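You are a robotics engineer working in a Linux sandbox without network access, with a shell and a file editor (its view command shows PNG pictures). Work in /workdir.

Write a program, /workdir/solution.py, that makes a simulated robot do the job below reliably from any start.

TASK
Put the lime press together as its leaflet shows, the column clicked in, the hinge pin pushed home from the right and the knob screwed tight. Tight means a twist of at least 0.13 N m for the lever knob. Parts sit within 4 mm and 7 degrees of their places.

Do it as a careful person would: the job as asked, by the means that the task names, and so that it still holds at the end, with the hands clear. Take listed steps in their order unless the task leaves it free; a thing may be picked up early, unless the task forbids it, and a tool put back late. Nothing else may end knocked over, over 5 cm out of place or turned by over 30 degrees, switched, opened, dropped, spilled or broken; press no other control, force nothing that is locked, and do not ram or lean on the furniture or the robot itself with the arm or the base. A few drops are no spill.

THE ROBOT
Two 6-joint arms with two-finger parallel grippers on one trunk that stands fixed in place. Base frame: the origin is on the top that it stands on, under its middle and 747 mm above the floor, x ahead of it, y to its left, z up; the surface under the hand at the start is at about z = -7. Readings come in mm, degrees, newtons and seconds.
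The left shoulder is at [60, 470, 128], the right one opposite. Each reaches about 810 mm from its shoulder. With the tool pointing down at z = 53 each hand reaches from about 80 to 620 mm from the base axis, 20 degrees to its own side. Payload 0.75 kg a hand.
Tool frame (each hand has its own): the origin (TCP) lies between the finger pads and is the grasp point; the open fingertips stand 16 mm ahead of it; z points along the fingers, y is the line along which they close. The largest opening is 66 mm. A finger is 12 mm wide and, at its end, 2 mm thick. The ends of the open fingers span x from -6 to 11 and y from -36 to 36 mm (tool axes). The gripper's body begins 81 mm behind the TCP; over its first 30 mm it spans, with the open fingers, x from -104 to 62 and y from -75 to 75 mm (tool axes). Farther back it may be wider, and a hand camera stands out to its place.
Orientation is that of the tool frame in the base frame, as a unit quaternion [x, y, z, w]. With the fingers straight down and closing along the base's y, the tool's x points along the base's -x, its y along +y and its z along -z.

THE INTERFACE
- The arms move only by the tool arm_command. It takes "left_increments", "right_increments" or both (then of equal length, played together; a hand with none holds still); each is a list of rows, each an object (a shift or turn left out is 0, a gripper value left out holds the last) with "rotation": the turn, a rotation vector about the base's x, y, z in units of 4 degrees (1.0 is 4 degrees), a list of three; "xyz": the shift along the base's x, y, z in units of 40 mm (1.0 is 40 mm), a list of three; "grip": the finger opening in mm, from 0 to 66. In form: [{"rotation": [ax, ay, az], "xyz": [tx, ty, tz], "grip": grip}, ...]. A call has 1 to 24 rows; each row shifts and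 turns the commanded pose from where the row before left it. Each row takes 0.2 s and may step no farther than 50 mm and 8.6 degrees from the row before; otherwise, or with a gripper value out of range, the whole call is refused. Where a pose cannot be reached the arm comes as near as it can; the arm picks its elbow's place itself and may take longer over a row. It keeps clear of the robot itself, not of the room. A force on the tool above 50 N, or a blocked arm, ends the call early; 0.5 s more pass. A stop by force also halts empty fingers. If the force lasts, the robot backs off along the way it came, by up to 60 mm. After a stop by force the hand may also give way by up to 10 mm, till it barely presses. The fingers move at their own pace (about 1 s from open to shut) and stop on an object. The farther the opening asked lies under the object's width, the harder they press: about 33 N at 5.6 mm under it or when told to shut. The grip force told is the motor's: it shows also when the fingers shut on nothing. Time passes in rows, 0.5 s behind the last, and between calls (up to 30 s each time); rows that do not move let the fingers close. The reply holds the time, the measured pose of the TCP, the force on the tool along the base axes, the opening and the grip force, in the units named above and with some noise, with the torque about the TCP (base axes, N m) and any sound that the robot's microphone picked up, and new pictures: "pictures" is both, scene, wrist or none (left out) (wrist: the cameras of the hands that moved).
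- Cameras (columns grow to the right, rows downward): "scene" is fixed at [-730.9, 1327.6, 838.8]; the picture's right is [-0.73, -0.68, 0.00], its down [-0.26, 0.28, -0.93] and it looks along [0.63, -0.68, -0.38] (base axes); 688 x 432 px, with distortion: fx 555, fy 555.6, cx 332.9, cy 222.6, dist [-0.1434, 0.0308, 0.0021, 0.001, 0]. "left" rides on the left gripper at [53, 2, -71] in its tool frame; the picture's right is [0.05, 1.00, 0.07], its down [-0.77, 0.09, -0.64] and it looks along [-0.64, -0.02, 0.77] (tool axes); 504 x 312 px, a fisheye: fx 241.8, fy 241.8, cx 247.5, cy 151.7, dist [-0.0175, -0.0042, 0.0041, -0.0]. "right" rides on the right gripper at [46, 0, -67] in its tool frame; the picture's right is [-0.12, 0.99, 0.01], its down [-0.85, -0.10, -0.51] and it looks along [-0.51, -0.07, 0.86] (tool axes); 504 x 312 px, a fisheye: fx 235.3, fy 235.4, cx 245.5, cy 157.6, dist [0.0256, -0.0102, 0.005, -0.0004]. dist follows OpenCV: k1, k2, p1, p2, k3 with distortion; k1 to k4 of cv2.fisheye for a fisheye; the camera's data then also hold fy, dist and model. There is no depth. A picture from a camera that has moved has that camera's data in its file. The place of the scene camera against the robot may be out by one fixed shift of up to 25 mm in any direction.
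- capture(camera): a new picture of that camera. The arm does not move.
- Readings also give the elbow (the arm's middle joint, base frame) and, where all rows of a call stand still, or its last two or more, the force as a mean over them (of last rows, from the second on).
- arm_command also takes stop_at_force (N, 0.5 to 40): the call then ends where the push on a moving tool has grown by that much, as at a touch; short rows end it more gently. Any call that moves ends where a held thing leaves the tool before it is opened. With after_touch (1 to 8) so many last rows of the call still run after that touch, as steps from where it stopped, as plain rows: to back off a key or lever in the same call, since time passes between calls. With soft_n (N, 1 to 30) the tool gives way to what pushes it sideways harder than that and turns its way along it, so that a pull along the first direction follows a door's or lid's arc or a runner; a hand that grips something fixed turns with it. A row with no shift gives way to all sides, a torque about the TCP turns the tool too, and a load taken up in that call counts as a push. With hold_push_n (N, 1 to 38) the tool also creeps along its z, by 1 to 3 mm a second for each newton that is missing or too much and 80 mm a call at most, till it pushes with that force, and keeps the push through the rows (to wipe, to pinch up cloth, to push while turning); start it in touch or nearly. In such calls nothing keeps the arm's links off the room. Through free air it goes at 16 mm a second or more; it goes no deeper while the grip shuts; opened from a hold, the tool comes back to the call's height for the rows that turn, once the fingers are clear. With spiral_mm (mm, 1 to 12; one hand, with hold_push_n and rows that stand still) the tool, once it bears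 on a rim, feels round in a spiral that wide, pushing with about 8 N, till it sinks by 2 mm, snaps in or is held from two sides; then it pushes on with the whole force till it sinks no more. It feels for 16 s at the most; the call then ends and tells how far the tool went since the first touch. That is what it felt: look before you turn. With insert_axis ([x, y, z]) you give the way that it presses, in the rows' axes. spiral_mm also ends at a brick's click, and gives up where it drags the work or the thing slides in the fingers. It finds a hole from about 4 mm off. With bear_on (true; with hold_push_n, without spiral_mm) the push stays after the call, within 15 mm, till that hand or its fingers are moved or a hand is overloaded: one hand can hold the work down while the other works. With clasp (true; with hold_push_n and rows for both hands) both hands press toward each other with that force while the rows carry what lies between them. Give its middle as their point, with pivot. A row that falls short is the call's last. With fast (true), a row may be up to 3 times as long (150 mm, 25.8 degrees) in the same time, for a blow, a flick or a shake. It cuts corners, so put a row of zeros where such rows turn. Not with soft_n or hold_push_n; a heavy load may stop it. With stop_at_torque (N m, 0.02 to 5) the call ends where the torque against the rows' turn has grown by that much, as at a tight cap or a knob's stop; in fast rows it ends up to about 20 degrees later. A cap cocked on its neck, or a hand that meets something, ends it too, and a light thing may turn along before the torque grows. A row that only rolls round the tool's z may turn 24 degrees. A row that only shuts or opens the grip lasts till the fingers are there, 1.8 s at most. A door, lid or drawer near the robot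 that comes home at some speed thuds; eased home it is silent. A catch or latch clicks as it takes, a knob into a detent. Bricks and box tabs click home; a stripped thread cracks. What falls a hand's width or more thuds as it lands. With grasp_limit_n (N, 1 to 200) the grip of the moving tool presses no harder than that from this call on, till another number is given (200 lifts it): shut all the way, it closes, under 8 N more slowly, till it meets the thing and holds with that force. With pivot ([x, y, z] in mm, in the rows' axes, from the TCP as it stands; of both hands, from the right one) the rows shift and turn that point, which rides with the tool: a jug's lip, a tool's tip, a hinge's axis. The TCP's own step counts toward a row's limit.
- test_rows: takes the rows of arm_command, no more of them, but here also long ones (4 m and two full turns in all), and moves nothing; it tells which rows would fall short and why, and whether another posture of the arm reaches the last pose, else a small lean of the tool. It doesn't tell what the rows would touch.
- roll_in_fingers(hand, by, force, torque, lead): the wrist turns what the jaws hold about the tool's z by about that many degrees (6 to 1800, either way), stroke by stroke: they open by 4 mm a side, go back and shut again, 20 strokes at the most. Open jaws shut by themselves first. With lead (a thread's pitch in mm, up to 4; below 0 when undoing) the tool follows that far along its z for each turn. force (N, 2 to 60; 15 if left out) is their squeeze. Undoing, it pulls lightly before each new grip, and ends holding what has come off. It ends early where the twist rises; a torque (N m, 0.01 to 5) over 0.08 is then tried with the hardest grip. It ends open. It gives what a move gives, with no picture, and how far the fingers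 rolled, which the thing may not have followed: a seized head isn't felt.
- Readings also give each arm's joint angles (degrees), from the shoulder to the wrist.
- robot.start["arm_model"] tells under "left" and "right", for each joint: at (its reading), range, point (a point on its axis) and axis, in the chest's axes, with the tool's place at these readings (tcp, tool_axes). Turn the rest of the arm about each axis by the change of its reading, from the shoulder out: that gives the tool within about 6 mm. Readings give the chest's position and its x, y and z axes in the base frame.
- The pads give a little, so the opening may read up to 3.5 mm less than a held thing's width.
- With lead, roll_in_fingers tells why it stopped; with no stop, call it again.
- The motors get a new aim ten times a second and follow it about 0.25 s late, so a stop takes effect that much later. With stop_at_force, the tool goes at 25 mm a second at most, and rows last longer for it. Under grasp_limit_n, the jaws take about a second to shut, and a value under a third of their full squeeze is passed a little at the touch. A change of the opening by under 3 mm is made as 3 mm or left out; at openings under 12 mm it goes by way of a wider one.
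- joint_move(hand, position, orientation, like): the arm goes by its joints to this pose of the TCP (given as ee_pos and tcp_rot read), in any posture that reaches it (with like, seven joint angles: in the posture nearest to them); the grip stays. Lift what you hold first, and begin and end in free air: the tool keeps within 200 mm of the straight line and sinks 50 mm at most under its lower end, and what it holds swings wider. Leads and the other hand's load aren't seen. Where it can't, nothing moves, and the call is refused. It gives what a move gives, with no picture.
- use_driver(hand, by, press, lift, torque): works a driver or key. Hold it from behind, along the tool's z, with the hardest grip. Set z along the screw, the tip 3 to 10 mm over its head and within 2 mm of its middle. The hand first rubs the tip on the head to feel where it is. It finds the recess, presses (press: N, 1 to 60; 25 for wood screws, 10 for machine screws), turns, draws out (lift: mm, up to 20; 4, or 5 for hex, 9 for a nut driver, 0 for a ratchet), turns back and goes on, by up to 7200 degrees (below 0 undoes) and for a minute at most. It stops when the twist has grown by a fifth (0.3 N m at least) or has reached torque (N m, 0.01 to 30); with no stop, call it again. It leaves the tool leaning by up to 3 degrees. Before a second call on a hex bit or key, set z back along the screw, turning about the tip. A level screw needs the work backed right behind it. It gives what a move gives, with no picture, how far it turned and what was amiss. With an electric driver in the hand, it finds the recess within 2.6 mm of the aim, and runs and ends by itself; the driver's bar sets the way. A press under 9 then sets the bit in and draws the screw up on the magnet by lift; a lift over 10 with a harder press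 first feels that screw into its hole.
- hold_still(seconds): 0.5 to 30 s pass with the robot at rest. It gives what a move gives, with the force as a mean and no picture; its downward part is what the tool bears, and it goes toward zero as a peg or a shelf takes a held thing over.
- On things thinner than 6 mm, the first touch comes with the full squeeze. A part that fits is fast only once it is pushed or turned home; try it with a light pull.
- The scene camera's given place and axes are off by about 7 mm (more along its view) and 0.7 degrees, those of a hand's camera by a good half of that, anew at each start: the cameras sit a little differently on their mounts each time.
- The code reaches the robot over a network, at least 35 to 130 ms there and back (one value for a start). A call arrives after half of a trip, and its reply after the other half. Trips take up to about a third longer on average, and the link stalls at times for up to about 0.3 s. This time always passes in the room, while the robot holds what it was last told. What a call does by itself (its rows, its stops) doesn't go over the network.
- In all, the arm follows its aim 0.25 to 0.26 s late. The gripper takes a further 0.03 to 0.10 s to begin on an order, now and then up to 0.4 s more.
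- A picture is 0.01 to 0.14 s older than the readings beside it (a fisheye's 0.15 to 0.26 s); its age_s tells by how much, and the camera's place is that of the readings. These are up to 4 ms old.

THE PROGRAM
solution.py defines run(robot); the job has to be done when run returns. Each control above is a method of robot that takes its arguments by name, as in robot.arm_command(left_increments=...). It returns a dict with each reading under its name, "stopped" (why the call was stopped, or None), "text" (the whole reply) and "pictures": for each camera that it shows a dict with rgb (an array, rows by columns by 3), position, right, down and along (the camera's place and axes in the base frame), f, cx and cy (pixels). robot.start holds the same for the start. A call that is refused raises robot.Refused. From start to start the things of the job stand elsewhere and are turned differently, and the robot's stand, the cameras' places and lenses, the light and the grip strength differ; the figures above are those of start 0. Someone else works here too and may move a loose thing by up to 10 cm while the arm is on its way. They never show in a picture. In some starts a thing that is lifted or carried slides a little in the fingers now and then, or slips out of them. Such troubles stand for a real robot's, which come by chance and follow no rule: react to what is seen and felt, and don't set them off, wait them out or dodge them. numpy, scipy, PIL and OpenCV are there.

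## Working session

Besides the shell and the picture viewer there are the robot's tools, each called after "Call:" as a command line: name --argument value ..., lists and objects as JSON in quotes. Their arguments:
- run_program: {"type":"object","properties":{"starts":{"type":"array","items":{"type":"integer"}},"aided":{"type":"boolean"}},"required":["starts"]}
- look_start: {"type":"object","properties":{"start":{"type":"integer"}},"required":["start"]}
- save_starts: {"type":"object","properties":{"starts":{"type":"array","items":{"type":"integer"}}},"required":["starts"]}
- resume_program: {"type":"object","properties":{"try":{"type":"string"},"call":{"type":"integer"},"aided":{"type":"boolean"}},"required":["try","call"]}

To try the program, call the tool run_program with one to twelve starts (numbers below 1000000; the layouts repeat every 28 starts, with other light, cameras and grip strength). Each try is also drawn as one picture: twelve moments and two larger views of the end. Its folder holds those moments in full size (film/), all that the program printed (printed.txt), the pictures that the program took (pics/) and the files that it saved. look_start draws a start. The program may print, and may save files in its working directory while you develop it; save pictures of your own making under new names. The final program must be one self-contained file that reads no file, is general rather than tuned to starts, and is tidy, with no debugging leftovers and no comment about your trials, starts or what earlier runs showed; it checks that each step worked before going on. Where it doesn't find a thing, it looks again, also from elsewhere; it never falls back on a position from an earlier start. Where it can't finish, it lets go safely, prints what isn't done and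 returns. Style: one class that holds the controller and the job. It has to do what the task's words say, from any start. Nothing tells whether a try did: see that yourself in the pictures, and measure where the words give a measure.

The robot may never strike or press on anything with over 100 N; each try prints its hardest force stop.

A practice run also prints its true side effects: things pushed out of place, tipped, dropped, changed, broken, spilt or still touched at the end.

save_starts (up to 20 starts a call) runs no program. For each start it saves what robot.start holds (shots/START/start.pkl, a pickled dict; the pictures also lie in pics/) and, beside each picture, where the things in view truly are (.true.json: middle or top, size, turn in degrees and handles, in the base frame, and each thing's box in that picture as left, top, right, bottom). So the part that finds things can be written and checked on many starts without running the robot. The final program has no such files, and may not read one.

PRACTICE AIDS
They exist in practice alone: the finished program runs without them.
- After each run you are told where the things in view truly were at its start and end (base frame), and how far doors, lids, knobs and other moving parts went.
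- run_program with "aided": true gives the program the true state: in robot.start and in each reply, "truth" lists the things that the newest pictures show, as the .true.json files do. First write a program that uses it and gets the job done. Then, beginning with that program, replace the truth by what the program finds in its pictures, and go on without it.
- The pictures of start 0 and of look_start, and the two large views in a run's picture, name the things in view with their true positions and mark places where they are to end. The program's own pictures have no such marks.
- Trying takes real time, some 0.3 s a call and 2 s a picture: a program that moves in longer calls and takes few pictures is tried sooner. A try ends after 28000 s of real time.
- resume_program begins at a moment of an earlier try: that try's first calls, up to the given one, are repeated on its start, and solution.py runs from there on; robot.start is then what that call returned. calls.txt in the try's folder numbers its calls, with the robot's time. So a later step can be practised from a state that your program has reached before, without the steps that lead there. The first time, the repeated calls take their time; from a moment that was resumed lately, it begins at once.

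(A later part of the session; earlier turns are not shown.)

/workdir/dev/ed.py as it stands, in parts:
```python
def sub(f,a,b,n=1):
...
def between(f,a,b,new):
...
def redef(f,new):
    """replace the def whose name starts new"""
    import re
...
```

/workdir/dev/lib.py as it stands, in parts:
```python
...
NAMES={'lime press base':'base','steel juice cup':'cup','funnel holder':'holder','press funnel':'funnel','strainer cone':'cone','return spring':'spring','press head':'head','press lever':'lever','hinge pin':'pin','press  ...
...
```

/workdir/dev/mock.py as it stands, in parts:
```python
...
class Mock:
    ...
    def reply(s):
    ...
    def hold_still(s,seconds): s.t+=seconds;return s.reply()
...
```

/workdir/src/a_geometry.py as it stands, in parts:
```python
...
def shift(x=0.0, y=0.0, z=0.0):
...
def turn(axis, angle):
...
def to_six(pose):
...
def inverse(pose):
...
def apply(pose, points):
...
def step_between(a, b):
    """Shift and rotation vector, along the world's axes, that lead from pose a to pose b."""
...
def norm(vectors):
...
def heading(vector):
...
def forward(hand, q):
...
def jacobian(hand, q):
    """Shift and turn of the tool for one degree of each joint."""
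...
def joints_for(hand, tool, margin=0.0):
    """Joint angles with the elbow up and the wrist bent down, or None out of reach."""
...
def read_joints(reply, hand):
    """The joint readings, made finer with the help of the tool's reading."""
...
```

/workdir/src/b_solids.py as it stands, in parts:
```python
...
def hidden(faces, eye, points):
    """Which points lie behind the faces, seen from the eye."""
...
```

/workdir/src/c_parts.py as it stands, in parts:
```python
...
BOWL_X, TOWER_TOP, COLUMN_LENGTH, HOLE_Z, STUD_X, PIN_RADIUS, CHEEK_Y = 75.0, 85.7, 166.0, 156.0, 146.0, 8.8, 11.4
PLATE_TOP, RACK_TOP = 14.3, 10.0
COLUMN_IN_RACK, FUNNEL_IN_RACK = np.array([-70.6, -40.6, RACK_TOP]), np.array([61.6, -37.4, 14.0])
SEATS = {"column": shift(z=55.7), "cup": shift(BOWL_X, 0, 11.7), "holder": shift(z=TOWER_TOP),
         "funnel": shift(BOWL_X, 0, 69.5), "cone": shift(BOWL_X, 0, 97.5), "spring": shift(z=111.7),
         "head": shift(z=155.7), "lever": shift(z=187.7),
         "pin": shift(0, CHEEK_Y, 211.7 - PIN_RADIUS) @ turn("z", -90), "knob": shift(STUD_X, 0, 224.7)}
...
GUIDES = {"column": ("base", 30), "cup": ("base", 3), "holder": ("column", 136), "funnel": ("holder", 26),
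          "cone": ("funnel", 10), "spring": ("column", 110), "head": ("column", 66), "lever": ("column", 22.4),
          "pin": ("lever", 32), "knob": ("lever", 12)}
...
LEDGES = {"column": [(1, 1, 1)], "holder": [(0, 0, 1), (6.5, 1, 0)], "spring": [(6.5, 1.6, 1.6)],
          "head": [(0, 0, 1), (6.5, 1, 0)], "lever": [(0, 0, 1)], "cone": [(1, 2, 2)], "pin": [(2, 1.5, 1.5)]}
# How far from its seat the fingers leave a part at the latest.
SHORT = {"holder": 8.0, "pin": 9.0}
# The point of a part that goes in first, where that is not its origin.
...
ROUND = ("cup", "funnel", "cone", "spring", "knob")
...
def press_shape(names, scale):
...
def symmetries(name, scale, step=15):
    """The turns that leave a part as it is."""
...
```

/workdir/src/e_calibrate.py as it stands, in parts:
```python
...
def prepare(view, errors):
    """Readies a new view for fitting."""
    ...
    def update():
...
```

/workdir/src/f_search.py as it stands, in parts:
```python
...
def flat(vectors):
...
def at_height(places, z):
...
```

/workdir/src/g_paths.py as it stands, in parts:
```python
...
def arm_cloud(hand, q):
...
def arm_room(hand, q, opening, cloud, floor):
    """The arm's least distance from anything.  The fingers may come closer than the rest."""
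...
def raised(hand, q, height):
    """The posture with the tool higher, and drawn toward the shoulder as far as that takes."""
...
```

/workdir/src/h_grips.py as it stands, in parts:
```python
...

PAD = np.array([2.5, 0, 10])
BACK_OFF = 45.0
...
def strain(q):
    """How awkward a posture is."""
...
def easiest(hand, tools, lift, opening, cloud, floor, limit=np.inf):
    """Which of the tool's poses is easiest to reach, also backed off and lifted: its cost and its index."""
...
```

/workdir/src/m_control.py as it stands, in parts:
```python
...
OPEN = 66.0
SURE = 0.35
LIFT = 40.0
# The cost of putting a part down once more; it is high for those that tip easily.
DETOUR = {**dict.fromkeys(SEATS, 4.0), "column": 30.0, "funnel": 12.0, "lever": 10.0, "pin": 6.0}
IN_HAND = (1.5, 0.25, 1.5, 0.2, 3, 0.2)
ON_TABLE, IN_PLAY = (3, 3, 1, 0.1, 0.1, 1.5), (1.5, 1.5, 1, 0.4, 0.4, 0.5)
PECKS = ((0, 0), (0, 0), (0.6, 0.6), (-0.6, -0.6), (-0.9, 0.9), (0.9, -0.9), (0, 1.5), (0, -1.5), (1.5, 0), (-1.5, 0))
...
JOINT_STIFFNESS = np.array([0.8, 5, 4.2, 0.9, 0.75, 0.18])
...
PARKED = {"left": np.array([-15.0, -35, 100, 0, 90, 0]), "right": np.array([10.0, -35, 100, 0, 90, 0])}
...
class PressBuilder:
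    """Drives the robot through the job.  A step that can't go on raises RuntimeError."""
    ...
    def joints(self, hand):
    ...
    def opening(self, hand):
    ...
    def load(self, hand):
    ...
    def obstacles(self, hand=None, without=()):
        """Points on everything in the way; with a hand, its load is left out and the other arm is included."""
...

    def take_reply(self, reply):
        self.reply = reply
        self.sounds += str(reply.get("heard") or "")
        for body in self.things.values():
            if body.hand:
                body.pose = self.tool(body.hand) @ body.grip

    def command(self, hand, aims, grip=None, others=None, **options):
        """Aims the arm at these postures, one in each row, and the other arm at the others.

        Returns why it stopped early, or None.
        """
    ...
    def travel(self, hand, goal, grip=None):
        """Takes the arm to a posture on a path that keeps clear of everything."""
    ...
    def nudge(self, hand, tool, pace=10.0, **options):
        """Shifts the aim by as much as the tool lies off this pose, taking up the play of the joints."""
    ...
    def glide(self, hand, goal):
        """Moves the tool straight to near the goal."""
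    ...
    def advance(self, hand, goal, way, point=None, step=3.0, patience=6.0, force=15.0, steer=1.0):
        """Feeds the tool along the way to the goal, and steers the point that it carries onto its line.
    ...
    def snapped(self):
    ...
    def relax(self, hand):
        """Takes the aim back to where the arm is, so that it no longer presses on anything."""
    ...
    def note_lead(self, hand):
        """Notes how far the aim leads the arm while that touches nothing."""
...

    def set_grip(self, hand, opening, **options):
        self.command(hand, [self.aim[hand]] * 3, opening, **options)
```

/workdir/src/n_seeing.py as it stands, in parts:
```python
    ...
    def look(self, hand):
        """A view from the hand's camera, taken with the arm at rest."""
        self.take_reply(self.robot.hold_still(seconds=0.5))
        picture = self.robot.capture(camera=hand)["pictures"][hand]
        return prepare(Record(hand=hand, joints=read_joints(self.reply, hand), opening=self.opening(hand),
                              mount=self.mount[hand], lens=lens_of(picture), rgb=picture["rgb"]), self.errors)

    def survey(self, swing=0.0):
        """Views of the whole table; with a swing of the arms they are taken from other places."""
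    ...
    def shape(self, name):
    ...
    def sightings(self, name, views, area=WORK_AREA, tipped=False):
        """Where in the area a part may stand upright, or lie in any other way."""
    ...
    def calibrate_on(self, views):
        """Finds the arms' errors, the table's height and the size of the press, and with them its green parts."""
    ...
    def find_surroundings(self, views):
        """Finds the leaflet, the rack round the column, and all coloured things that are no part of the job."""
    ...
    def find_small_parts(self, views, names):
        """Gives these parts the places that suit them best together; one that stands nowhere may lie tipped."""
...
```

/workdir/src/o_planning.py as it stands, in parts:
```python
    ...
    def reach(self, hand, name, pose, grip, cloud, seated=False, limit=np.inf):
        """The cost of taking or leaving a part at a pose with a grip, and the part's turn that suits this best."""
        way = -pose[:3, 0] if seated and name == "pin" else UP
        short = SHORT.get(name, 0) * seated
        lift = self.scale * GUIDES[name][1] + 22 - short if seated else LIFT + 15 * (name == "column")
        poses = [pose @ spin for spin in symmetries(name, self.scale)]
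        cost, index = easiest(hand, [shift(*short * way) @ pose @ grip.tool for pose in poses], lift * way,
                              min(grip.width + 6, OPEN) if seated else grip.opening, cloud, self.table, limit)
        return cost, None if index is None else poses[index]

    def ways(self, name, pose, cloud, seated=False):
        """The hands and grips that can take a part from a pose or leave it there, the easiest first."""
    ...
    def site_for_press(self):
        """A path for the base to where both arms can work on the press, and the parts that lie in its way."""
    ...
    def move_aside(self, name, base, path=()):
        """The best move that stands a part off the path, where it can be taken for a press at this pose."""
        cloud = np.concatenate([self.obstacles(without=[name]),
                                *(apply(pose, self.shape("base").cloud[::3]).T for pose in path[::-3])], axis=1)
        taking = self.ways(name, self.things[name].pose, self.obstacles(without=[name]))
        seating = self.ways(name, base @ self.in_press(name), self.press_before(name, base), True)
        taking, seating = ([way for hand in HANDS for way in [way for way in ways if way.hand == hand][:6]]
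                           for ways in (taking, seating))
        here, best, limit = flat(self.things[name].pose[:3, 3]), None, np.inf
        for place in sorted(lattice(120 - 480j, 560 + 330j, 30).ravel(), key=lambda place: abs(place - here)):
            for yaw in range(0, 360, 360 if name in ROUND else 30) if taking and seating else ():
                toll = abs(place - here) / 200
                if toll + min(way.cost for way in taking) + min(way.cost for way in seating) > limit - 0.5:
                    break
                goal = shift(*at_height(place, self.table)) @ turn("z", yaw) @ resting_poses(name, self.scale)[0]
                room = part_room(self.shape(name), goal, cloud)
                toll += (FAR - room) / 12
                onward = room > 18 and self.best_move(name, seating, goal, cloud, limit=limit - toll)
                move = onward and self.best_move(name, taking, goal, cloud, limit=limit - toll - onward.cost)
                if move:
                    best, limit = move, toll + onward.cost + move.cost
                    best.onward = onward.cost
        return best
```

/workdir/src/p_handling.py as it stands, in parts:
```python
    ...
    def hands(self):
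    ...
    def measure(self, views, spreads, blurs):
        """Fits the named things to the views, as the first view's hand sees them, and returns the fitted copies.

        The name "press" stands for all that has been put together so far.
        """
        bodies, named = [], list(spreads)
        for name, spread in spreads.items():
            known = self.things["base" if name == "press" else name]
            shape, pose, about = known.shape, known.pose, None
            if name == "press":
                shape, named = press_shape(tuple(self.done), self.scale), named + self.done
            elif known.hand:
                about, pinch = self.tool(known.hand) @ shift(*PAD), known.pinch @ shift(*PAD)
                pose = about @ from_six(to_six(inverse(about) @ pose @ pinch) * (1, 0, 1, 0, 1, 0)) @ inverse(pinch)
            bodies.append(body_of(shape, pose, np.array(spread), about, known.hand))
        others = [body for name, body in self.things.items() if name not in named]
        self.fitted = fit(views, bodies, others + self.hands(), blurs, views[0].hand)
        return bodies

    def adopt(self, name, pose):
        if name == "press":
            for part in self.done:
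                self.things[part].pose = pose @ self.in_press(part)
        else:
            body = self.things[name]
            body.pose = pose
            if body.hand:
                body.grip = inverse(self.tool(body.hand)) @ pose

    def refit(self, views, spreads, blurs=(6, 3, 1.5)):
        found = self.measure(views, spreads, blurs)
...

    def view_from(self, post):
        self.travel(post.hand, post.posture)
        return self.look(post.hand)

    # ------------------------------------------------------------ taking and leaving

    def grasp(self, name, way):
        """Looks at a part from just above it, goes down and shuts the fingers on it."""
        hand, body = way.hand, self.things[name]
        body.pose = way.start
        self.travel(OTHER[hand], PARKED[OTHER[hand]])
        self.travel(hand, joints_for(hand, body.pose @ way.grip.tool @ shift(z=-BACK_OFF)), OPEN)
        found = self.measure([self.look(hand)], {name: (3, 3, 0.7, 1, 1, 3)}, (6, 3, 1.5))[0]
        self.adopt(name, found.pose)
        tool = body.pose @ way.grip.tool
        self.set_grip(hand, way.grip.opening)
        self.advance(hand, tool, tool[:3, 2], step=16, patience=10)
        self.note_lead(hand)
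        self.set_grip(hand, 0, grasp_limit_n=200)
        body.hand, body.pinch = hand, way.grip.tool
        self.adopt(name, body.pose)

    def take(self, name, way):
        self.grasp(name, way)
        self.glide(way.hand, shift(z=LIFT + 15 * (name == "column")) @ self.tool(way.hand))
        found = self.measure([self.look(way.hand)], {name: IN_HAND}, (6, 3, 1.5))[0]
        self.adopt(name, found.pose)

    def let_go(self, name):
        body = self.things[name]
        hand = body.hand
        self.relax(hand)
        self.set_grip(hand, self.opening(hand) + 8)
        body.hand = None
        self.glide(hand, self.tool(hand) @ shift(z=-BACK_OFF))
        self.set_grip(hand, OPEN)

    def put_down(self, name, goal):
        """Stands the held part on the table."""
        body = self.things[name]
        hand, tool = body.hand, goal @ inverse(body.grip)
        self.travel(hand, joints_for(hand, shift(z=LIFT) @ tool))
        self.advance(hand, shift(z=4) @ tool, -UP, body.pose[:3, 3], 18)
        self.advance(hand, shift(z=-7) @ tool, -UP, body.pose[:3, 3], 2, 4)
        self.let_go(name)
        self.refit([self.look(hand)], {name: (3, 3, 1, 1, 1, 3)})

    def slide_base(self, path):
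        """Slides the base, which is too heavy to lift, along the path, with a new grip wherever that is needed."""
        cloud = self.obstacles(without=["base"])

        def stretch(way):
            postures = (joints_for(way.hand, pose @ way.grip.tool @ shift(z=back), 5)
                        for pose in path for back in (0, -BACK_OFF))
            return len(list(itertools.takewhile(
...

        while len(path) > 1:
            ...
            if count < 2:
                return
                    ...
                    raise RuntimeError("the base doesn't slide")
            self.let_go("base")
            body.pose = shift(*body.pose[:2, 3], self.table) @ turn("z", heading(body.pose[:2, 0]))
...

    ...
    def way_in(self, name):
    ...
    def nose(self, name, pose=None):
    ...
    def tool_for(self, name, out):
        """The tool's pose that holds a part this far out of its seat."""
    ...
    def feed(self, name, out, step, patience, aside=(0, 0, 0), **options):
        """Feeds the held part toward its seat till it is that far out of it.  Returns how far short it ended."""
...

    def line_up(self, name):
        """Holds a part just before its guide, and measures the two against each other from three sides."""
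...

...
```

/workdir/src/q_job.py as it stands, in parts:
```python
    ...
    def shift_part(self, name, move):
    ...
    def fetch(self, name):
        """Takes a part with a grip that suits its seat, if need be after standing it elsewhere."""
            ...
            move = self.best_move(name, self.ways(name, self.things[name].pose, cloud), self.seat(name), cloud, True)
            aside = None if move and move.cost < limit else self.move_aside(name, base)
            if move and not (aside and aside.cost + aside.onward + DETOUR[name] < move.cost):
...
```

```bash
cd /workdir && for r in 017 020 021 023 024; do echo "--- $r"; sed -n '5,$p' runs/${r}_start11/solution.py; done; dev/lg 020 | cut -c1-130 | head -30
```

```text
--- 017
    def job():
        site=c.site_for_press();say('site',site.path[-1][:3,3],heading(site.path[-1][:2,0]),site.blocking,len(site.path))
        c.slide_base(site.path);c.save('base')
        n='column';cl=c.obstacles(without=[n]);m=c.best_move(n,c.ways(n,c.things[n].pose,cl),c.seat(n),cl,True);say(m.hand,m.cost,to_six(m.grip.tool))
        c.take(n,m);c.move=m;c.save('taken')
        c.plan=c.line_up(n,m.spin);c.save('lined')
    guarded(c,job)
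--- 020
    def job():
        n='column';m=c.move;h=m.hand;p=c.plan
        for f in range(12,44,5):
            c.press(h,f*p.way);say(f,c.reply[h+'_force'],c.reply[h+'_torque'],to_six(c.tool(h)))
            if 'snap' in c.sounds: break
        c.let_go(n);c.done.append(n);c.things[n].pose=c.seat(n);c.save(n)
        for n in ('cup','holder','funnel','cone','spring','head','lever'):
            cl=c.obstacles(without=[n]);m=c.best_move(n,c.ways(n,c.things[n].pose,cl),c.seat(n),cl,True);h=m.hand;say('#',n,m.hand,m.cost,to_six(m.grip.tool))
            c.take(n,m);c.move=m;c.save(n+'_taken')
            p=c.plan=c.line_up(n,m.spin);c.save(n+'_lined');c.note_lead(h)
            over=-SHORT.get(n,-4)
            left=c.advance(h,shift(*over*p.way)@p.tool,p.way,p.nose,3,6)
            if left>over+5 and left>3: raise RuntimeError('stuck')
            c.let_go(n);c.done.append(n);say('seated',to_six(inverse(c.seat(n)@m.spin)@c.things[n].pose));c.save(n)
    guarded(c,job)
--- 021
    def job():
        for n in ('holder','funnel','cone','spring','head','lever'):
            m=c.move=c.fetch(n);h=m.hand;say('#',n,m.hand,m.cost,to_six(m.grip.tool));c.save(n+'_taken')
            p=c.plan=c.line_up(n,m.spin);c.note_lead(h);c.save(n+'_lined')
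            over=-SHORT.get(n,-4)
            left=c.advance(h,shift(*over*p.way)@p.tool,p.way,p.nose,3,6)
            if left>over+5 and left>3: raise RuntimeError('stuck')
            c.let_go(n);c.done.append(n);say('seated',to_six(inverse(c.seat(n)@m.spin)@c.things[n].pose));c.save(n)
    guarded(c,job)
--- 023
    def job():
        for n in ('holder','funnel','cone','spring','head','lever'):
            if n=='holder': m=c.move;c.things[n].spin=m.spin
            else: m=c.move=c.fetch(n);say('#',n,m.hand,m.cost,to_six(m.grip.tool));c.save(n+'_taken')
            c.line_up(n);c.save(n+'_lined')
            if not c.enter(n): raise RuntimeError('no entry')
            c.feed(n,12,5,8);left=c.feed(n,SHORT.get(n,-4),2.5,5)
            if left>6: raise RuntimeError('stuck')
            c.let_go(n);c.done.append(n);say('seated',to_six(inverse(c.seat(n)@m.spin)@c.things[n].pose));c.save(n)
    guarded(c,job)
--- 024
    def job():
        c.adopt('press',shift(301,6,c.table)@turn('z',-92))
        for n in ('head','lever'):
            if n!='head': m=c.move=c.fetch(n);say('#',n,m.hand,m.cost,to_six(m.grip.tool));c.save(n+'_taken')
            c.line_up(n);c.save(n+'_lined')
            if not c.enter(n): raise RuntimeError('no entry')
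            c.feed(n,14,7,8,steer=.2);left=c.feed(n,SHORT.get(n,-4),2,4,steer=.2 if n=='head' else 1)
            c.save(n+'_in')
            c.let_go(n);say('seated',*c.misfit(n));c.done.append(n);c.save(n)
        n='pin';m=c.move=c.fetch(n);say('#',n,m.hand,m.cost,to_six(m.grip.tool));c.save(n+'_taken')
        c.line_up(n);c.save(n+'_lined')
    guarded(c,job)
12 [3.9, -5.6, 10.0] [-0.39, -0.18, 0.17] [309.1 6.74 150.38 101.49 100.54 -41.25]
17 [5.2, -7.5, 14.6] [-0.4, -0.19, 0.13] [308.56 8.31 150.5 102.11 100.23 -41.53]
22 [5.5, -10.7, 17.4] [-0.21, -0.22, 0.21] [307.35 10.61 150.1 103.05 100.12 -41.59]
27 [4.9, -11.6, 23.1] [-0.37, -0.42, 0.24] [305.82 12.18 149.85 104.03 99.77 -41.74]
151 SOUND heard: snap
32 [9.4, -15.4, 28.1] [-0.28, 0.03, 0.07] [305.08 14.97 148.45 104.95 99.89 -42.15]
153 grip (21.2,) 21.4 0.0
155 grip (66.0,) 66.0 0.0
157 measure column sup0.71 seen169 d[-0.1 0.9 -0.7 0.6 -0.3 -0.2]
== saved column call 157 t 211.4 cpu 0.86
# cup right 0.32 [-1.07 0. 44.13 0. 160. 0. ]
161 measure cup sup0.74 seen168 d[0.1 -0.2 -1.3 0.3 -0.3 1. ]
162 grip ((59.82274858630027),) 60.1 0.0
166 advance left -0.09 calls 4 [0.76 0.14 0.22 -0.05 -0.05 -0.15] F [-3.2, -2.9, 1.0]
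167 grip (0,) 50.2 32.8
170 measure cup sup0.66 seen166 d[0. 0.1 0.2 0.1 0.3 -0. ]
== saved cup_taken call 170 t 230.1 cpu 1.24
press 0.72 [-5.89 10.53 -1.47 0.03 0.1 -3.15]
176 measure cup sup0.70 seen250 d[-0. 0.1 0. 0. -0.1 -0. ] base sup0.72 seen307 d[0.2 -0.3 0.2 0.1 0.3 -0. ]
179 advance left -0.94 calls 3 [1.99 0.75 0.92 0.22 -0.05 -0.22] F [-3.6, -3.1, 0.0]
183 measure cup sup0.71 seen255 d[0.1 0.1 -0.2 0. -0. -0. ] base sup0.72 seen295 d[0.2 -0.6 0.2 -0.1 0.1 0.2]
186 advance left 0.81 calls 3 [-0.66 -1.1 -0.8 -0.41 0.11 0.05] F [-0.3, 0.2, 1.5]
== saved cup_lined call 186 t 249.1 cpu 2.35
191 advance left 4.22 calls 5 [-0.69 -0.33 -4.21 -0.46 -0.03 0.14] F [0.2, -1.1, 12.2]
193 grip (58.2,) 58.1 0.0
195 grip (66.0,) 66.0 0.1
197 measure cup sup0.76 seen177 d[0.7 -0.1 0.3 -0.5 -0.3 -0.5]
seated [-0.73 -1.01 0.62 -0.2 0.22 -0.53]
== saved cup call 197 t 258.9 cpu 2.44
Traceback (most recent call last):
```

```bash
cd /workdir && python3 - <<'E'
import sys; sys.path.insert(0,'dev')
from ed import *
sub('c_parts.py','"lever": [(0, 0, 1)], "cone": [(1, 2, 2)], "pin": [(2, 1.5, 1.5)]}','"lever": [(0, 0, 1)], "cone": [(1, 2, 2)], "knob": [(0, 1.5, 1.5)]}')
sub('c_parts.py','SHORT = {"holder": 8.0, "pin": 9.0}','SHORT = {"holder": 4.0, "pin": 9.0}')
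sub('m_control.py','SURE = 0.35\n','# The share of a shape\'s edges that has to be borne out from afar and from close by.\nSURE, CLEAR = 0.35, 0.42\n')
redef('m_control.py','''
    def take_reply(self, reply):
        self.reply = reply
        self.sounds += str(reply.get("heard") or "")
        for name, body in self.things.items():
            if body.hand:
                body.pose = self.tool(body.hand) @ body.grip
                if self.opening(body.hand) < 0.85 * body.pinch.width - 4:
                    self.aim[body.hand], body.hand = read_joints(reply, body.hand), None
                    raise RuntimeError(f"the {name} has slipped out of the fingers")
''')
sub('m_control.py','''    def set_grip(''','''    def wait(self, seconds):
        self.take_reply(self.robot.hold_still(seconds=seconds))

    def set_grip(''')
sub('n_seeing.py','self.take_reply(self.robot.hold_still(seconds=0.5))','self.wait(0.5)')
sub('o_planning.py','''        short = SHORT''','''        if seated and name == "pin" and way[1] * np.sign(SHOULDER[hand][1]) < -0.15:
            return np.inf, None  # The arm that backs the press would have to cross this one.
        short = SHORT''')
sub('o_planning.py','''        taking = self.ways(name, self.things[name].pose, self.obstacles(without=[name]))
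''','''        body = self.things[name]
        if body.hand:
            taking = [Record(hand=body.hand, grip=Record(**{**vars(body.pinch), "tool": inverse(body.grip)}), cost=0)]
        else:
            taking = self.ways(name, body.pose, self.obstacles(without=[name]))
''')
sub('p_handling.py','known.pinch @ shift(*PAD)','known.pinch.tool @ shift(*PAD)')
redef('p_handling.py','''
    def watch_post(self, hand, point, sight, reserved=(), distances=(50, 80, 120, 170)):
        """A posture in which the hand sees the point along about this heading, clear of the reserved clouds."""
        other, options = OTHER[hand], []
        cloud = np.concatenate([self.obstacles(hand), *(points.T for points in reserved)], axis=1)
        screens = [body for body in (self.hands()[HANDS.index(other)], self.load(other)) if body]
        screens = np.concatenate([apply(body.pose, body.shape.faces) for body in screens])
        for way, tilt, distance in itertools.product(range(0, 360, 15), (15, 30, 45), distances):
            q = joints_for(hand, shift(*point) @ turn("z", way) @ turn("y", -tilt) @ DOWN @ shift(z=-distance), 8)
            cost = strain(q) + 8 * np.sin(np.radians(way - sight)) ** 2 + distance / 40 + abs(tilt - 35) / 20
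            options.append((cost, way, q))
        for cost, way, q in sorted(options, key=lambda option: option[0]):
            if cost < np.inf and arm_room(hand, q, OPEN, cloud, self.table) > 28:
                if not hidden(screens, (forward(hand, q) @ self.mount[hand])[:3, 3], point[None] - 20 * UP)[0]:
                    return Record(hand=hand, posture=q, sight=way)
        return Record(hand=hand, posture=PARKED[hand], sight=sight)
''')
redef('p_handling.py','''
    def view_from(self, post):
        self.travel(post.hand, post.posture)
        return self.look(post.hand)

    def confirm(self, views, name, spread, guesses=()):
        """Fits a thing to the views, if need be from other guesses too.  Returns whether it is plainly there."""
        known, fits = self.things["base" if name == "press" else name], []
        before = known.pose
        for guess in (before, *guesses):
            self.adopt(name, guess)
            fits.append(self.refit(views, {name: spread}))
            if fits[-1].support < 0.55:
                fits.append(self.refit(views, {name: spread}, (12, 6, 3, 1.5)))
            if fits[-1].support > 0.55:
                break
        best = max(fits, key=lambda body: body.support)
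        self.adopt(name, best.pose if best.support > CLEAR else before)
        return best.support > CLEAR

    def find_in_hand(self, name):
        """Measures how the held part lies in the fingers, in which it may have slid or swung."""
        body = self.things[name]
        views, pad = [self.look(body.hand)], self.tool(body.hand) @ shift(*PAD)
        slips = [shift(z=7), *(turn("y", angle) for angle in (12, -12, 26, -26))]
        return self.confirm(views, name, IN_HAND, [pad @ slip @ inverse(pad) @ body.pose for slip in slips])

    def find_again(self, name):
        """Looks for a part round its last place, and then all over the table."""
        body = self.things[name]
        middle = at_height(flat(apply(body.pose, body.shape.core)), self.table)
        for swing in (None, 4, -6):
            if swing is None:
                area = flat(middle) + 150 * np.array([-1 - 1j, 1 + 1j])
                views = [self.view_from(self.watch_post(hand, middle, sight, distances=(170, 230)))
                         for hand in HANDS for sight in (30, 90, 150)]
            else:
                area, views = WORK_AREA, self.survey(swing)
            found = [*self.sightings(name, views, area)[:1], *self.sightings(name, views, area, tipped=True)[:1]]
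            found = [other for other in found if other.support > SURE]
            if found:
                body.pose = max(found, key=lambda other: other.merit + 0.1 * (other.pose[2, 2] > 0.9)).pose
                return
        raise RuntimeError(f"the {name} is nowhere to be seen")
''')
redef('p_handling.py','''
    def grasp(self, name, way):
        """Looks at a part from just above it, goes down and shuts the fingers on it."""
        hand, body = way.hand, self.things[name]
        body.pose = way.start
        self.travel(OTHER[hand], PARKED[OTHER[hand]])
        self.travel(hand, joints_for(hand, body.pose @ way.grip.tool @ shift(z=-BACK_OFF)), OPEN)
        if not self.confirm([self.look(hand)], name, AT_REST):
            raise RuntimeError(f"the {name} isn't where it was")
        tool = body.pose @ way.grip.tool
        self.set_grip(hand, way.grip.opening)
        if self.advance(hand, tool, tool[:3, 2], step=16, patience=10) < 4:
            self.note_lead(hand)
            self.set_grip(hand, 0, grasp_limit_n=200)
        if not -4 < self.opening(hand) - way.grip.width < 2.5:
            self.let_go(hand)
            raise RuntimeError(f"the fingers have missed the {name}")
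        body.hand, body.pinch = hand, way.grip
        self.adopt(name, body.pose)
''')
redef('p_handling.py','''
    def take(self, name, way):
        self.grasp(name, way)
        if not self.threaded(name):
            self.glide(way.hand, shift(z=LIFT + 15 * (name == "column")) @ self.tool(way.hand))
        if not self.find_in_hand(name) and way.grip.width < 5:
            self.let_go(way.hand)
            raise RuntimeError(f"the {name} hasn't come along")
''')
redef('p_handling.py','''
    def open_fingers(self, hand):
        self.relax(hand)
        if self.load(hand):
            self.load(hand).hand = None
        self.set_grip(hand, self.opening(hand) + 8)

    def let_go(self, hand):
        self.open_fingers(hand)
        self.glide(hand, self.tool(hand) @ shift(z=-BACK_OFF))
        self.set_grip(hand, OPEN)
'''.replace('def open_fingers','def let_go',1))
sub('p_handling.py','''    def let_go(self, hand):
        self.relax''','''    def open_fingers(self, hand):
        self.relax''')
sub('p_handling.py','''        self.travel(hand, joints_for(hand, shift(z=LIFT) @ tool))
''','''        self.travel(hand, joints_for(hand, shift(z=LIFT) @ tool))
        self.find_in_hand(name)
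        tool = goal @ inverse(body.grip)
''')
sub('p_handling.py','''        self.let_go(name)
        self.refit([self.look(hand)], {name: (3, 3, 1, 1, 1, 3)})''','''        self.let_go(hand)
        if not self.confirm([self.look(hand)], name, AT_REST, [goal]):
            raise RuntimeError(f"the {name} hasn't stayed where it was put")''')
sub('p_handling.py','self.let_go("base")','self.let_go(way.hand)')
sub('m_control.py','IN_HAND = (1.5, 0.25, 1.5, 0.2, 3, 0.2)','IN_HAND, AT_REST = (1.5, 0.25, 1.5, 0.2, 3, 0.2), (3, 3, 1, 1, 1, 3)')
between('p_handling.py','    def line_up(',None,'''    def off_seat(self, name):
        """How far a part is out of its seat along the way in, how far beside that line, and by what angle."""
        pose, seat, way = self.things[name].pose, self.seat(name), self.way_in(name)
        miss = self.nose(name, seat) - self.nose(name)
        angle = min(norm(to_six(inverse(seat @ spin) @ pose)[3:]) for spin in symmetries(name, self.scale, 3))
        return miss @ way, norm(np.cross(miss, way)), angle

    def threaded(self, name):
        """Whether a part is so far in or on its guide that it stays there."""
        if name not in GUIDES:
            return False
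        out, aside, angle = self.off_seat(name)
        return -6 < out < self.depth(name) - 9 and aside < 5 and angle < 12

    def sweep(self, name):
        """Points on the arm and its load on their way to the seat."""
        body = self.things[name]
        tools = [self.tool_for(name, out) for out in (self.depth(name), SHORT.get(name, 0))]
        postures = [joints_for(body.hand, tool) for tool in (*tools, tools[1] @ shift(z=-BACK_OFF))]
        return ([arm_cloud(body.hand, q) for q in postures if q is not None]
                + [apply(tool @ body.grip, body.shape.cloud) for tool in tools])

    def line_up(self, name):
        """Holds a part just before its guide, and measures the two against each other from three sides."""
        hand, guide, depth = self.things[name].hand, GUIDES[name][0], self.depth(name)
        self.travel(hand, joints_for(hand, self.tool_for(name, depth + 22)))
        self.find_in_hand(name)
        mouth = self.nose(name, self.seat(name)) - depth * self.way_in(name)
        post = self.watch_post(OTHER[hand], mouth, heading(self.things["base"].pose[:2, 0]), self.sweep(name)[:1])
        if not self.confirm([self.view_from(post), self.look(hand)][::-1], "press", ON_TABLE):
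            raise RuntimeError("the press isn't where it was")
        self.feed(name, depth + 10, 6, 10)
        views = [self.look(hand), self.view_from(post),
                 self.view_from(self.watch_post(OTHER[hand], mouth, post.sight + 90, self.sweep(name)))]
        self.refit(views, {name: IN_HAND, "press": ON_TABLE}, (4, 2))
        self.refit(views, {name: IN_HAND, guide: IN_PLAY}, (2, 1, 0.7))
        self.note_lead(hand)

    def enter(self, name):
        """Tries the held part lightly on each ledge of its guide, a little aside each time, till it goes past."""
        hand, way, along = self.things[name].hand, self.way_in(name), self.things["base"].pose[:3, 0]
        axes = np.array([along, np.cross(way, along)])
        for level, *widths in LEDGES.get(name, ()):
            out = self.depth(name) - self.scale * level
            for peck in PECKS:
                if self.feed(name, out - 4.5, 1.5, 3.5, np.multiply(peck, widths) @ axes) < 2.5:
                    break
                self.withdraw(name, out + 4, 2.5)
            else:
                raise RuntimeError(f"the {name} catches on the {GUIDES[name][0]}")
            felt = axes @ step_between(self.tool_for(name, 0), self.tool(hand))[:3] * np.equal(widths, 1)
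            guide = self.things[GUIDES[name][0]]
            guide.pose = shift(*felt @ axes) @ guide.pose

    def withdraw(self, name, out, step):
        hand = self.things[name].hand
        self.relax(hand)
        self.advance(hand, self.tool_for(name, out), -self.way_in(name), step=step, patience=14, steer=0.2)

    def lower(self, name):
        """Takes the held part down its guide till it bears on its seat."""
        steer = 0.2 if self.depth(name) > 27 else 1.0
        self.feed(name, 14, 7, 10, steer=steer)
        for _ in range(3):
            if self.feed(name, -4, 2, 4, steer=steer) < 6.5:
                return

    def inspect(self, name, hand):
        """Makes sure that a part that the hand has left sits in its seat."""
        views, seat = [self.look(hand), self.look(OTHER[hand])], self.seat(name)
        self.confirm(views, "press", ON_TABLE)
        if not self.confirm(views, name, (3, 3, 3, 2, 2, 2), [seat]):
            raise RuntimeError(f"the {name} doesn't show in its place")
        out, aside, angle = self.off_seat(name)
        if np.hypot(out, aside) > 3.5 or angle > 6:
            raise RuntimeError(f"the {name} is {np.hypot(out, aside):.0f} mm and {angle:.0f} degrees off its seat")

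    # ------------------------------------------------------------ the column, the pin and the knob

    def click_column(self):
        for force in (30, 38, 44):
            self.feed("column", -30, 2, 45, force=force, steer=0.2)
            self.wait(1)
            if self.snapped():
                return
            self.relax(self.things["column"].hand)
        raise RuntimeError("the column doesn't click in")

    def start_pin(self):
        """Brings the pin's tip into the lever's hole, under the eyes of both cameras."""
        hand, depth = self.things["pin"].hand, self.depth("pin")
        for _ in range(5):
            for out, step in ((depth + 3, 2), (depth - 4.5, 1.5)):
                self.feed("pin", out, step, 6)
                self.refit([self.look(hand), self.look(OTHER[hand])], {"pin": IN_HAND, "lever": AT_REST}, (4, 2, 1))
            out, aside, _ = self.off_seat("pin")
            if out < depth - 1.8 and aside < 2.5:
                return
            self.withdraw("pin", depth + 7, 2.5)
        raise RuntimeError("the pin doesn't find its hole")

    def back_lever(self, hand):
        """Sets the shut fingers against the lever across from the pin."""
        lever, way, options = self.things["lever"].pose, self.way_in("pin"), []
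        cloud = np.concatenate([self.obstacles(hand, ["lever", "column", "pin"]), self.sweep("pin")[1].T], axis=1)
        spot = lever @ shift(0, -self.scale * CHEEK_Y, self.scale * HINGE_Z)
        for side, tilt, roll in itertools.product(range(15, 166, 25), (30, 45, 60, 72), range(0, 360, 45)):
            slant = turn("z", side) @ turn("y", -tilt) @ DOWN @ turn("z", roll)
            tool = spot @ slant @ shift(*-TIP)
            q = joints_for(hand, tool, 8)
            if slant[1, 2] > 0.45 and strain(q) < 12:
                squeeze = max(22 - arm_room(hand, q, 0, cloud, self.table), 0) / 6
                options.append((strain(q) + squeeze ** 2 - 3 * slant[1, 2] - slant[2, 0], tool))
        if not options:
            raise RuntimeError("no hand can back the press")
        tool = min(options, key=lambda option: option[0])[1]
        self.set_grip(hand, 0)
        self.travel(hand, joints_for(hand, shift(*18 * way) @ tool))
        self.advance(hand, shift(*2 * way) @ tool, -way, step=4, patience=10)
        self.note_lead(hand)

    def drive_pin(self):
        """Pushes the pin well into the hinge.  The press would slide, so the other hand pushes back as hard."""
        hand, way = self.things["pin"].hand, self.way_in("pin")
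        other = OTHER[hand]
        self.back_lever(other)

        def places():
            return np.array([self.tool(arm)[:3, 3] @ way for arm in (hand, other)])

        def harder(arm, force):
            return [self.aim[arm] + np.degrees(force * way @ jacobian(arm, self.joints(arm))[:3]) / 1000 / JOINT_STIFFNESS]

        start, went = places(), np.zeros(2)
        for _ in range(24):
            stopped = self.command(hand, harder(hand, 1.3 - 0.1 * went[1]), others=harder(other, -1.3 - 0.1 * went[1]))
            went = places() - start
            if stopped or went[0] - went[1] > 15:
                break
        ease = {arm: list(np.linspace(self.aim[arm], read_joints(self.reply, arm) + self.lead[arm], 9)) for arm in HANDS}
        self.command(hand, ease[hand], others=ease[other])
        self.glide(other, shift(*25 * way) @ self.tool(other))
        self.refit([self.look(hand), self.look(other)], {"pin": IN_HAND, "lever": AT_REST})
        self.travel(other, PARKED[other])
        if not self.threaded("pin"):
            raise RuntimeError("the pin doesn't go in")

    def pinch_pin(self):
        """Squeezes the pin home between two fingertips, which stay above the hole that it comes out of."""
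        lever, head, rise = self.things["lever"], self.scale * PIN_HEAD, self.scale * 4.8
        home = head + 2 * self.scale * CHEEK_Y
        slants = [turn("z", side) @ turn("y", tilt) @ DOWN @ shift(*-TIP) for tilt in (0, 15, -15) for side in (0, 180)]
        for _ in range(4):
            spot = shift(0, head / 2 + self.off_seat("pin")[0] / 3, self.scale * HINGE_Z + rise)
            tools = [lever.pose @ spot @ slant for slant in slants]
            cloud = self.obstacles(without=["pin"])
            (_, index), hand = min(((easiest(hand, tools, UP, OPEN, cloud, self.table), hand) for hand in HANDS),
                                   key=lambda option: option[0][0])
            if index is None:
                break
            self.travel(OTHER[hand], PARKED[OTHER[hand]])
            self.travel(hand, joints_for(hand, tools[index] @ shift(z=-25)), OPEN)
            self.refit([self.look(hand)], {"lever": AT_REST, "pin": AT_REST})
            tool = lever.pose @ spot @ slants[index]
            self.advance(hand, tool, tool[:3, 2], step=5)
            self.set_grip(hand, 0, grasp_limit_n=200)
            self.wait(3)
            excess = self.opening(hand) - home
            self.let_go(hand)
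            if abs(excess) < 1.5:
                self.adopt("pin", self.seat("pin"))
                return hand
            rise += 1.5 * np.sign(excess)
        raise RuntimeError("the pin isn't home")

    def roll(self, hand, angle, pace):
        """Rolls the wrist to this angle, and returns the twist that the fingers then give."""
        aim = self.aim[hand]
        self.command(hand, list(np.linspace(aim, np.r_[aim[:5], angle], int(2 + abs(angle - aim[5]) / pace))[1:]))
        return -self.tool(hand)[:3, 2] @ self.reply[hand + "_torque"]

    def stroke(self, hand, angles, squeeze, enough):
        """Takes the knob anew and turns it through the wrist's angles.  Returns the twists, up to one that is enough."""
        knob, twists = self.things["knob"], []
        self.set_grip(hand, knob.pinch.width + 16)
        self.roll(hand, angles[0], 23)
        for _ in range(2):
            self.refit([self.look(hand)], {"knob": (3, 3, 1.5, 0.1, 0.1, 0.1)})
            here = self.tool(hand)
            goal = knob.pose @ turn("z", heading(-here[:3, 0] @ knob.pose[:3, :3])) @ knob.pinch.tool
            if norm(step_between(here, goal)[:3]) < 2:
                break
            self.nudge(hand, goal)
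        self.set_grip(hand, 0, grasp_limit_n=squeeze)
        self.nudge(hand, shift(z=-1) @ self.tool(hand))
        for angle in angles[1:]:
            twists.append(self.roll(hand, angle, 11))
            if twists[-1] > enough:
                break
        self.roll(hand, self.aim[hand][5] - max(twists[-1], 0) / JOINT_STIFFNESS[5], 11)
        return twists

    def screw_knob(self, hand):
        """Runs the knob down with a grip so light that it slips before the press turns, and tightens it."""
        self.travel(OTHER[hand], PARKED[OTHER[hand]])
        self.set_grip(hand, 0, grasp_limit_n=10)
        self.roll(hand, 165, 11)
        self.open_fingers(hand)
        self.adopt("knob", shift(z=self.off_seat("knob")[0]) @ self.seat("knob"))
        for _ in range(14):
            if self.stroke(hand, np.linspace(-165, 165, 7), 10, 0.1)[-1] > 0.1:
                twists = self.stroke(hand, np.arange(0, 25, 2), 18, 3 * TIGHT)
                if max(twists) > 3 * TIGHT or sorted(twists)[-3] > 1.5 * TIGHT:
                    return
        raise RuntimeError("the knob doesn't get tight")
''')
sub('c_parts.py','PLATE_TOP, RACK_TOP = 14.3, 10.0','PLATE_TOP, RACK_TOP, HINGE_Z, PIN_HEAD = 14.3, 10.0, 24.0, 13.7')
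sub('h_grips.py','PAD = np.array([2.5, 0, 10])','PAD, TIP = np.array([2.5, 0, 10]), np.array([2.5, 0, 16])')
sub('m_control.py','LIFT = 40.0','LIFT = 40.0\nTIGHT = 0.13')
open('src/q_job.py','a').write('''
    def explore(self):
        """Finds all the parts, with another survey from other places while one is missing."""
        for swing in (0, 6, -6):
            views = self.survey(swing)
            self.calibrate_on(views)
            self.find_surroundings(views)
            self.find_small_parts(views, (*ROUND, "pin"))
            missing = [name for name in ("base", *SEATS) if name not in self.things]
            if not missing:
                return
        raise RuntimeError("can't find the " + ", the ".join(missing))

    def persist(self, name, step, *arguments):
        """Does a step with a part.  After a mishap it takes stock and tries again."""
        for attempts_left in range(5, -1, -1):
            try:
                return step(*arguments)
            except RuntimeError as trouble:
                if not attempts_left:
                    raise
                print(f"Trying again, as {trouble}.")
                self.take_stock(name)

    def take_stock(self, name):
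        """Gets the hands clear, and finds out where the press and this part are."""
        if self.things[name].hand:
            if name == "base":
                self.let_go(self.things[name].hand)
            else:
                self.set_down(name)
        for hand in HANDS:
            self.travel(hand, raised(hand, self.joints(hand), 60))
            self.travel(hand, PARKED[hand], OPEN)
        middle = apply(self.things["base"].pose, press_shape(tuple(self.done), self.scale).middle)
        views = [self.view_from(self.watch_post(hand, middle, sight, distances=(120, 170, 230)))
                 for hand, sight in zip(HANDS, (135, 45))]
        if not self.confirm(views, "press", ON_TABLE):
            self.find_again("base")
            self.adopt("press", self.things["base"].pose)
        if name != "base":
            body, way = self.things[name], self.way_in(name)
            before = body.pose
            guesses = [shift(*-out * way) @ self.seat(name) for out in np.arange(0, self.depth(name), 10)]
            if not self.confirm(views, name, (3, 3, 3, 3, 3, 3), guesses) or self.off_seat(name)[1] > 10:
                body.pose = before
                self.find_again(name)

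    def set_down(self, name):
        """Draws a held part off the press and stands it on the table."""
        if self.off_seat(name)[1] < 15:
            self.withdraw(name, self.depth(name) + 22, 6)
        other = OTHER[self.things[name].hand]
        self.travel(other, PARKED[other])
        move = self.move_aside(name, self.things["base"].pose)
        if not move:
            raise RuntimeError(f"there is no place for the {name}")
        self.put_down(name, move.goal)

    def place_base(self):
        """Slides the base to where both arms can work on it, after clearing its way."""
        site = self.site_for_press()
        for name in site.blocking:
            self.persist(name, lambda part: self.shift_part(part, self.move_aside(part, site.path[-1], site.path)), name)
        self.slide_base(site.path)

    def fit_part(self, name):
        body = self.things[name]
        if not (name == "pin" and self.threaded(name)):
            self.fetch(name)
        hand = body.hand
        if not self.threaded(name):
            self.line_up(name)
            self.enter(name)
        if name == "pin":
            if hand:
                self.start_pin()
                self.drive_pin()
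                self.let_go(hand)
            self.pinch_pin()
        elif name == "knob":
            self.feed(name, 0, 1.5, 3.5)
            self.screw_knob(hand)
            self.let_go(hand)
        else:
            self.lower(name)
            if name == "column":
                self.click_column()
            self.let_go(hand)
            self.inspect(name, hand)
        self.done.append(name)

    def build(self):
        try:
            self.explore()
            self.persist("base", self.place_base)
            for name in SEATS:
                self.persist(name, self.fit_part, name)
            print("The lime press is put together.")
        except (RuntimeError, self.robot.Refused) as trouble:
            print(f"Giving up, as {trouble}.  Not fitted:", ", ".join(name for name in SEATS if name not in self.done))
        self.clear_hands()

    def clear_hands(self):
        for hand in HANDS:
            try:
                for name in [name for name, body in self.things.items() if body.hand == hand]:
                    self.set_down(name)
                self.travel(hand, PARKED[hand])
            except (RuntimeError, self.robot.Refused) as trouble:
                print(f"The {hand} hand isn't clear, as {trouble}.")


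def run(robot):
    PressBuilder(robot).build()
''')
E
cd dev; python3 t11.py 11 1 6 2>&1 | cut -c1-220
```

```text
11 t11 304,5,-89 n9 c16  col:l0 cup:r0 hol:r1 fun:r3 con:r3 spr:r1 hea:r1 lev:r1 pin:l2 kno:(l6)r0 T13
1 t9 255,52,-76 n8 c21  col:l1 cup:r1 hol:(r1)r1 fun:l2 con:(r7)r3 spr:r1 hea:(r5)l0 lev:(l6)l1 pin:l4 kno:r1 T17
6 t10 324,38,-95 n9 c23  col:l1 cup:r0 hol:(r4)l1 fun:l4 con:r4 spr:r1 hea:r5 lev:(l1)l1 pin:l2 kno:(l6)r0 T13
```

```bash
cd /workdir && df -h . | tail -1; du -sh runs; ls runs/036_start11/pics | head -8; grep -n capture runs/036_start11/calls.txt | tail -12 | head -3; python3 - <<'E'
import sys; sys.path.insert(0,'dev')
from ed import *
sub('q_job.py','aside = None if move and move.cost < limit else','aside = None if move and (move.cost < limit or self.threaded(name)) else')
E
cat > dev/harness.py <<'E'
"""Development wrapper: counts calls, logs them, saves states and fits."""
import lib,traceback
from lib import *
class Spy:
    def __init__(s,r,n=0): s.r=r;s.start=r.start;s.Refused=r.Refused;s.n=n;s.log=[];s.truth={}
    def __getattr__(s,k):
        def f(**kw):
            rep=getattr(s.r,k)(**kw);s.n+=1;s.log.append((s.n,k,kw,{a:b for a,b in rep.items() if a not in('pictures','text') and (a!='truth' or k=='capture')}))
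            for t in rep.get('truth') or []: s.truth[NAMES.get(t['name'],t['name'])]=t
            if rep.get('stopped'): say(s.n,'STOPPED',rep['stopped'])
            if rep.get('heard'): say(s.n,'HEARD',rep['heard'])
            return rep
        return f
_out=None
def say(*a):
    global _out
    if _out is None: _out=open('log.txt','a')
    print(*[np.round(x,2) if isinstance(x,(float,np.ndarray)) else x for x in a],file=_out,flush=True)
def raw(v): return Record(**{**{k:x for k,x in vars(v).items() if k not in('image','clear')},'rgb':os.getcwd()+f'/v/{v.n}.png'})
class Dev(PressBuilder):
    def __init__(s,robot,state=None):
        if robot: os.makedirs('v',exist_ok=True);lib.print=lambda *a:(say(s.robot.n,'!!',*a))
        if state is None: super().__init__(Spy(robot))
        else: s.restore(pickle.load(open(state,'rb')) if isinstance(state,str) else state);s.robot=Spy(robot,s.n) if robot else None;s.reply=robot.start if robot else s.last
    def state(s):
        d={k:x for k,x in vars(s).items() if k not in('robot','reply','things','shots','fitted')}
        d['things']={n:Record(**{**vars(b),'shape':None}) for n,b in s.things.items()};d['n']=s.robot.n;d['truth']=s.robot.truth;d['last']={a:b for a,b in s.reply.items() if a not in('pictures','truth')};return pickle.loads(pickle.dumps(d))
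    def restore(s,d):
        vars(s).update(d)
        for n,b in s.things.items(): b.shape=s.shape(n)
    def save(s,tag): pickle.dump(s.state(),open(f'state_{tag}.pkl','wb'));say('==',tag,'call',s.robot.n,'t',s.reply['time'],'cpu',round(time.process_time()))
    def look(s,h):
        v=super().look(h);v.n=s.robot.n;cv2.imwrite(f'v/{v.n}.png',v.rgb[...,::-1]);pickle.dump(raw(v),open(f'v/{v.n}.pkl','wb'));return v
    def measure(s,views,spreads,*a,**k):
        keep=lib.fit;got=[];lib.fit=lambda *x:got.extend(keep(*x))
        try: B=super().measure(views,spreads,*a,**k)
        finally: lib.fit=keep
        if s.robot:
            pickle.dump((s.state(),[raw(v) for v in views],spreads,a,[b.pose for b in B]+[v.pose for v in got]),open(f'v/m{s.robot.n:04d}.pkl','wb'))
            say(s.robot.n,'m',*[f'{n} s{b.support:.2f}/{b.seen:.0f} {b.change.round(1)}' for n,b in zip(spreads,B)])
        return B
    def advance(s,hand,goal,*a,**k):
        n=s.robot.n;r=super().advance(hand,goal,*a,**k);say(s.robot.n,f'adv {r:.1f} n{s.robot.n-n}',step_between(s.tool(hand),goal)[:3].round(1),'F',np.round(s.reply[hand+'_force']).astype(int));return r
    def set_grip(s,hand,*a,**k):
        r=super().set_grip(hand,*a,**k);a[0]<1 and say(s.robot.n,'grip',s.opening(hand),s.reply[hand+'_gripper_force']);return r
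    def explore(s):
        super().explore();say('scale',s.scale,'table',s.table,*[f'{n[:3]}{b.support*100:.0f}' for n,b in s.things.items()]);s.save('survey')
    def site_for_press(s):
        r=super().site_for_press();say('site',r.path[-1][:2,3],heading(r.path[-1][:2,0]),r.blocking,len(r.path),r.cost);return r
    def grasp(s,n,w):
        say(s.robot.n,'# grasp',n,w.hand,f'c{w.cost:.1f}',to_six(w.grip.tool).round());s.save(f'{s.robot.n}');super().grasp(n,w)
    def fit_part(s,n): s.save(f'{n}_{s.robot.n}');super().fit_part(n);say(s.robot.n,'## fitted',n,np.array(s.off_seat(n)))
    def line_up(s,n): s.save(f'{n}_taken_{s.robot.n}');super().line_up(n);s.save(f'{n}_lined_{s.robot.n}')
    def take_stock(s,n): s.save(f'stock_{s.robot.n}');super().take_stock(n)
    def stroke(s,*a): r=super().stroke(*a);say(s.robot.n,'stroke',np.array(r));return r
def guarded(c,f):
    try: f()
    except Exception: say('!! CRASH','\n'.join(l[:160] for l in traceback.format_exc(-4).split('\n')[1:] if l.strip(' ^~')))
    c.save('end');pickle.dump(c.robot.log,open('calls.pkl','wb'))
def view(v,e):
    if isinstance(v,str): v=pickle.load(open(v,'rb'))
    if isinstance(v.rgb,str): v.rgb=cv2.imread(v.rgb)[...,::-1].copy()
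    return prepare(v,e)
def shot(path):
    st,V,spreads,a,poses=pickle.load(open(path,'rb'));c=Dev(None,st);return c,[view(v,c.errors) for v in V],spreads,a,poses
E
sed -i "s#{d}/m{n#{d}/v/m{n#" dev/show.py
cat > dev/whole.py <<'E'
import sys; sys.path.insert(0,'/workdir/dev')
from harness import *
def run(robot):
    c=Dev(robot);guarded(c,c.build)
E
cp dev/whole.py solution.py
cat > dev/sm <<'E'
#!/bin/bash
# summary of runs
for d in /workdir/runs/${1}*; do echo "$(basename $d): $(grep -E '^scale|^site|!!|## fitted|STOPPED|HEARD|== end' $d/log.txt | sed 's/^[0-9]* ## fitted \(...\)[a-z]* /\1/;s/Trying again, as//;s/  */ /g;s/\[ /[/g;s/\(\.[0-9]\)[0-9]/\1/g' | cut -c1-${2:-110} | tr '\n' '|')"; done
E
chmod +x dev/sm
```

```text
/dev/vda        252G  2.2G   79G   3% /
687M	runs
793_right.json
793_right.png
799_left.json
799_left.png
801_right.json
801_right.png
813_left.json
813_left.png
746:746 840.3 s capture
748:748 841.4 s capture
760:760 850.4 s capture
```

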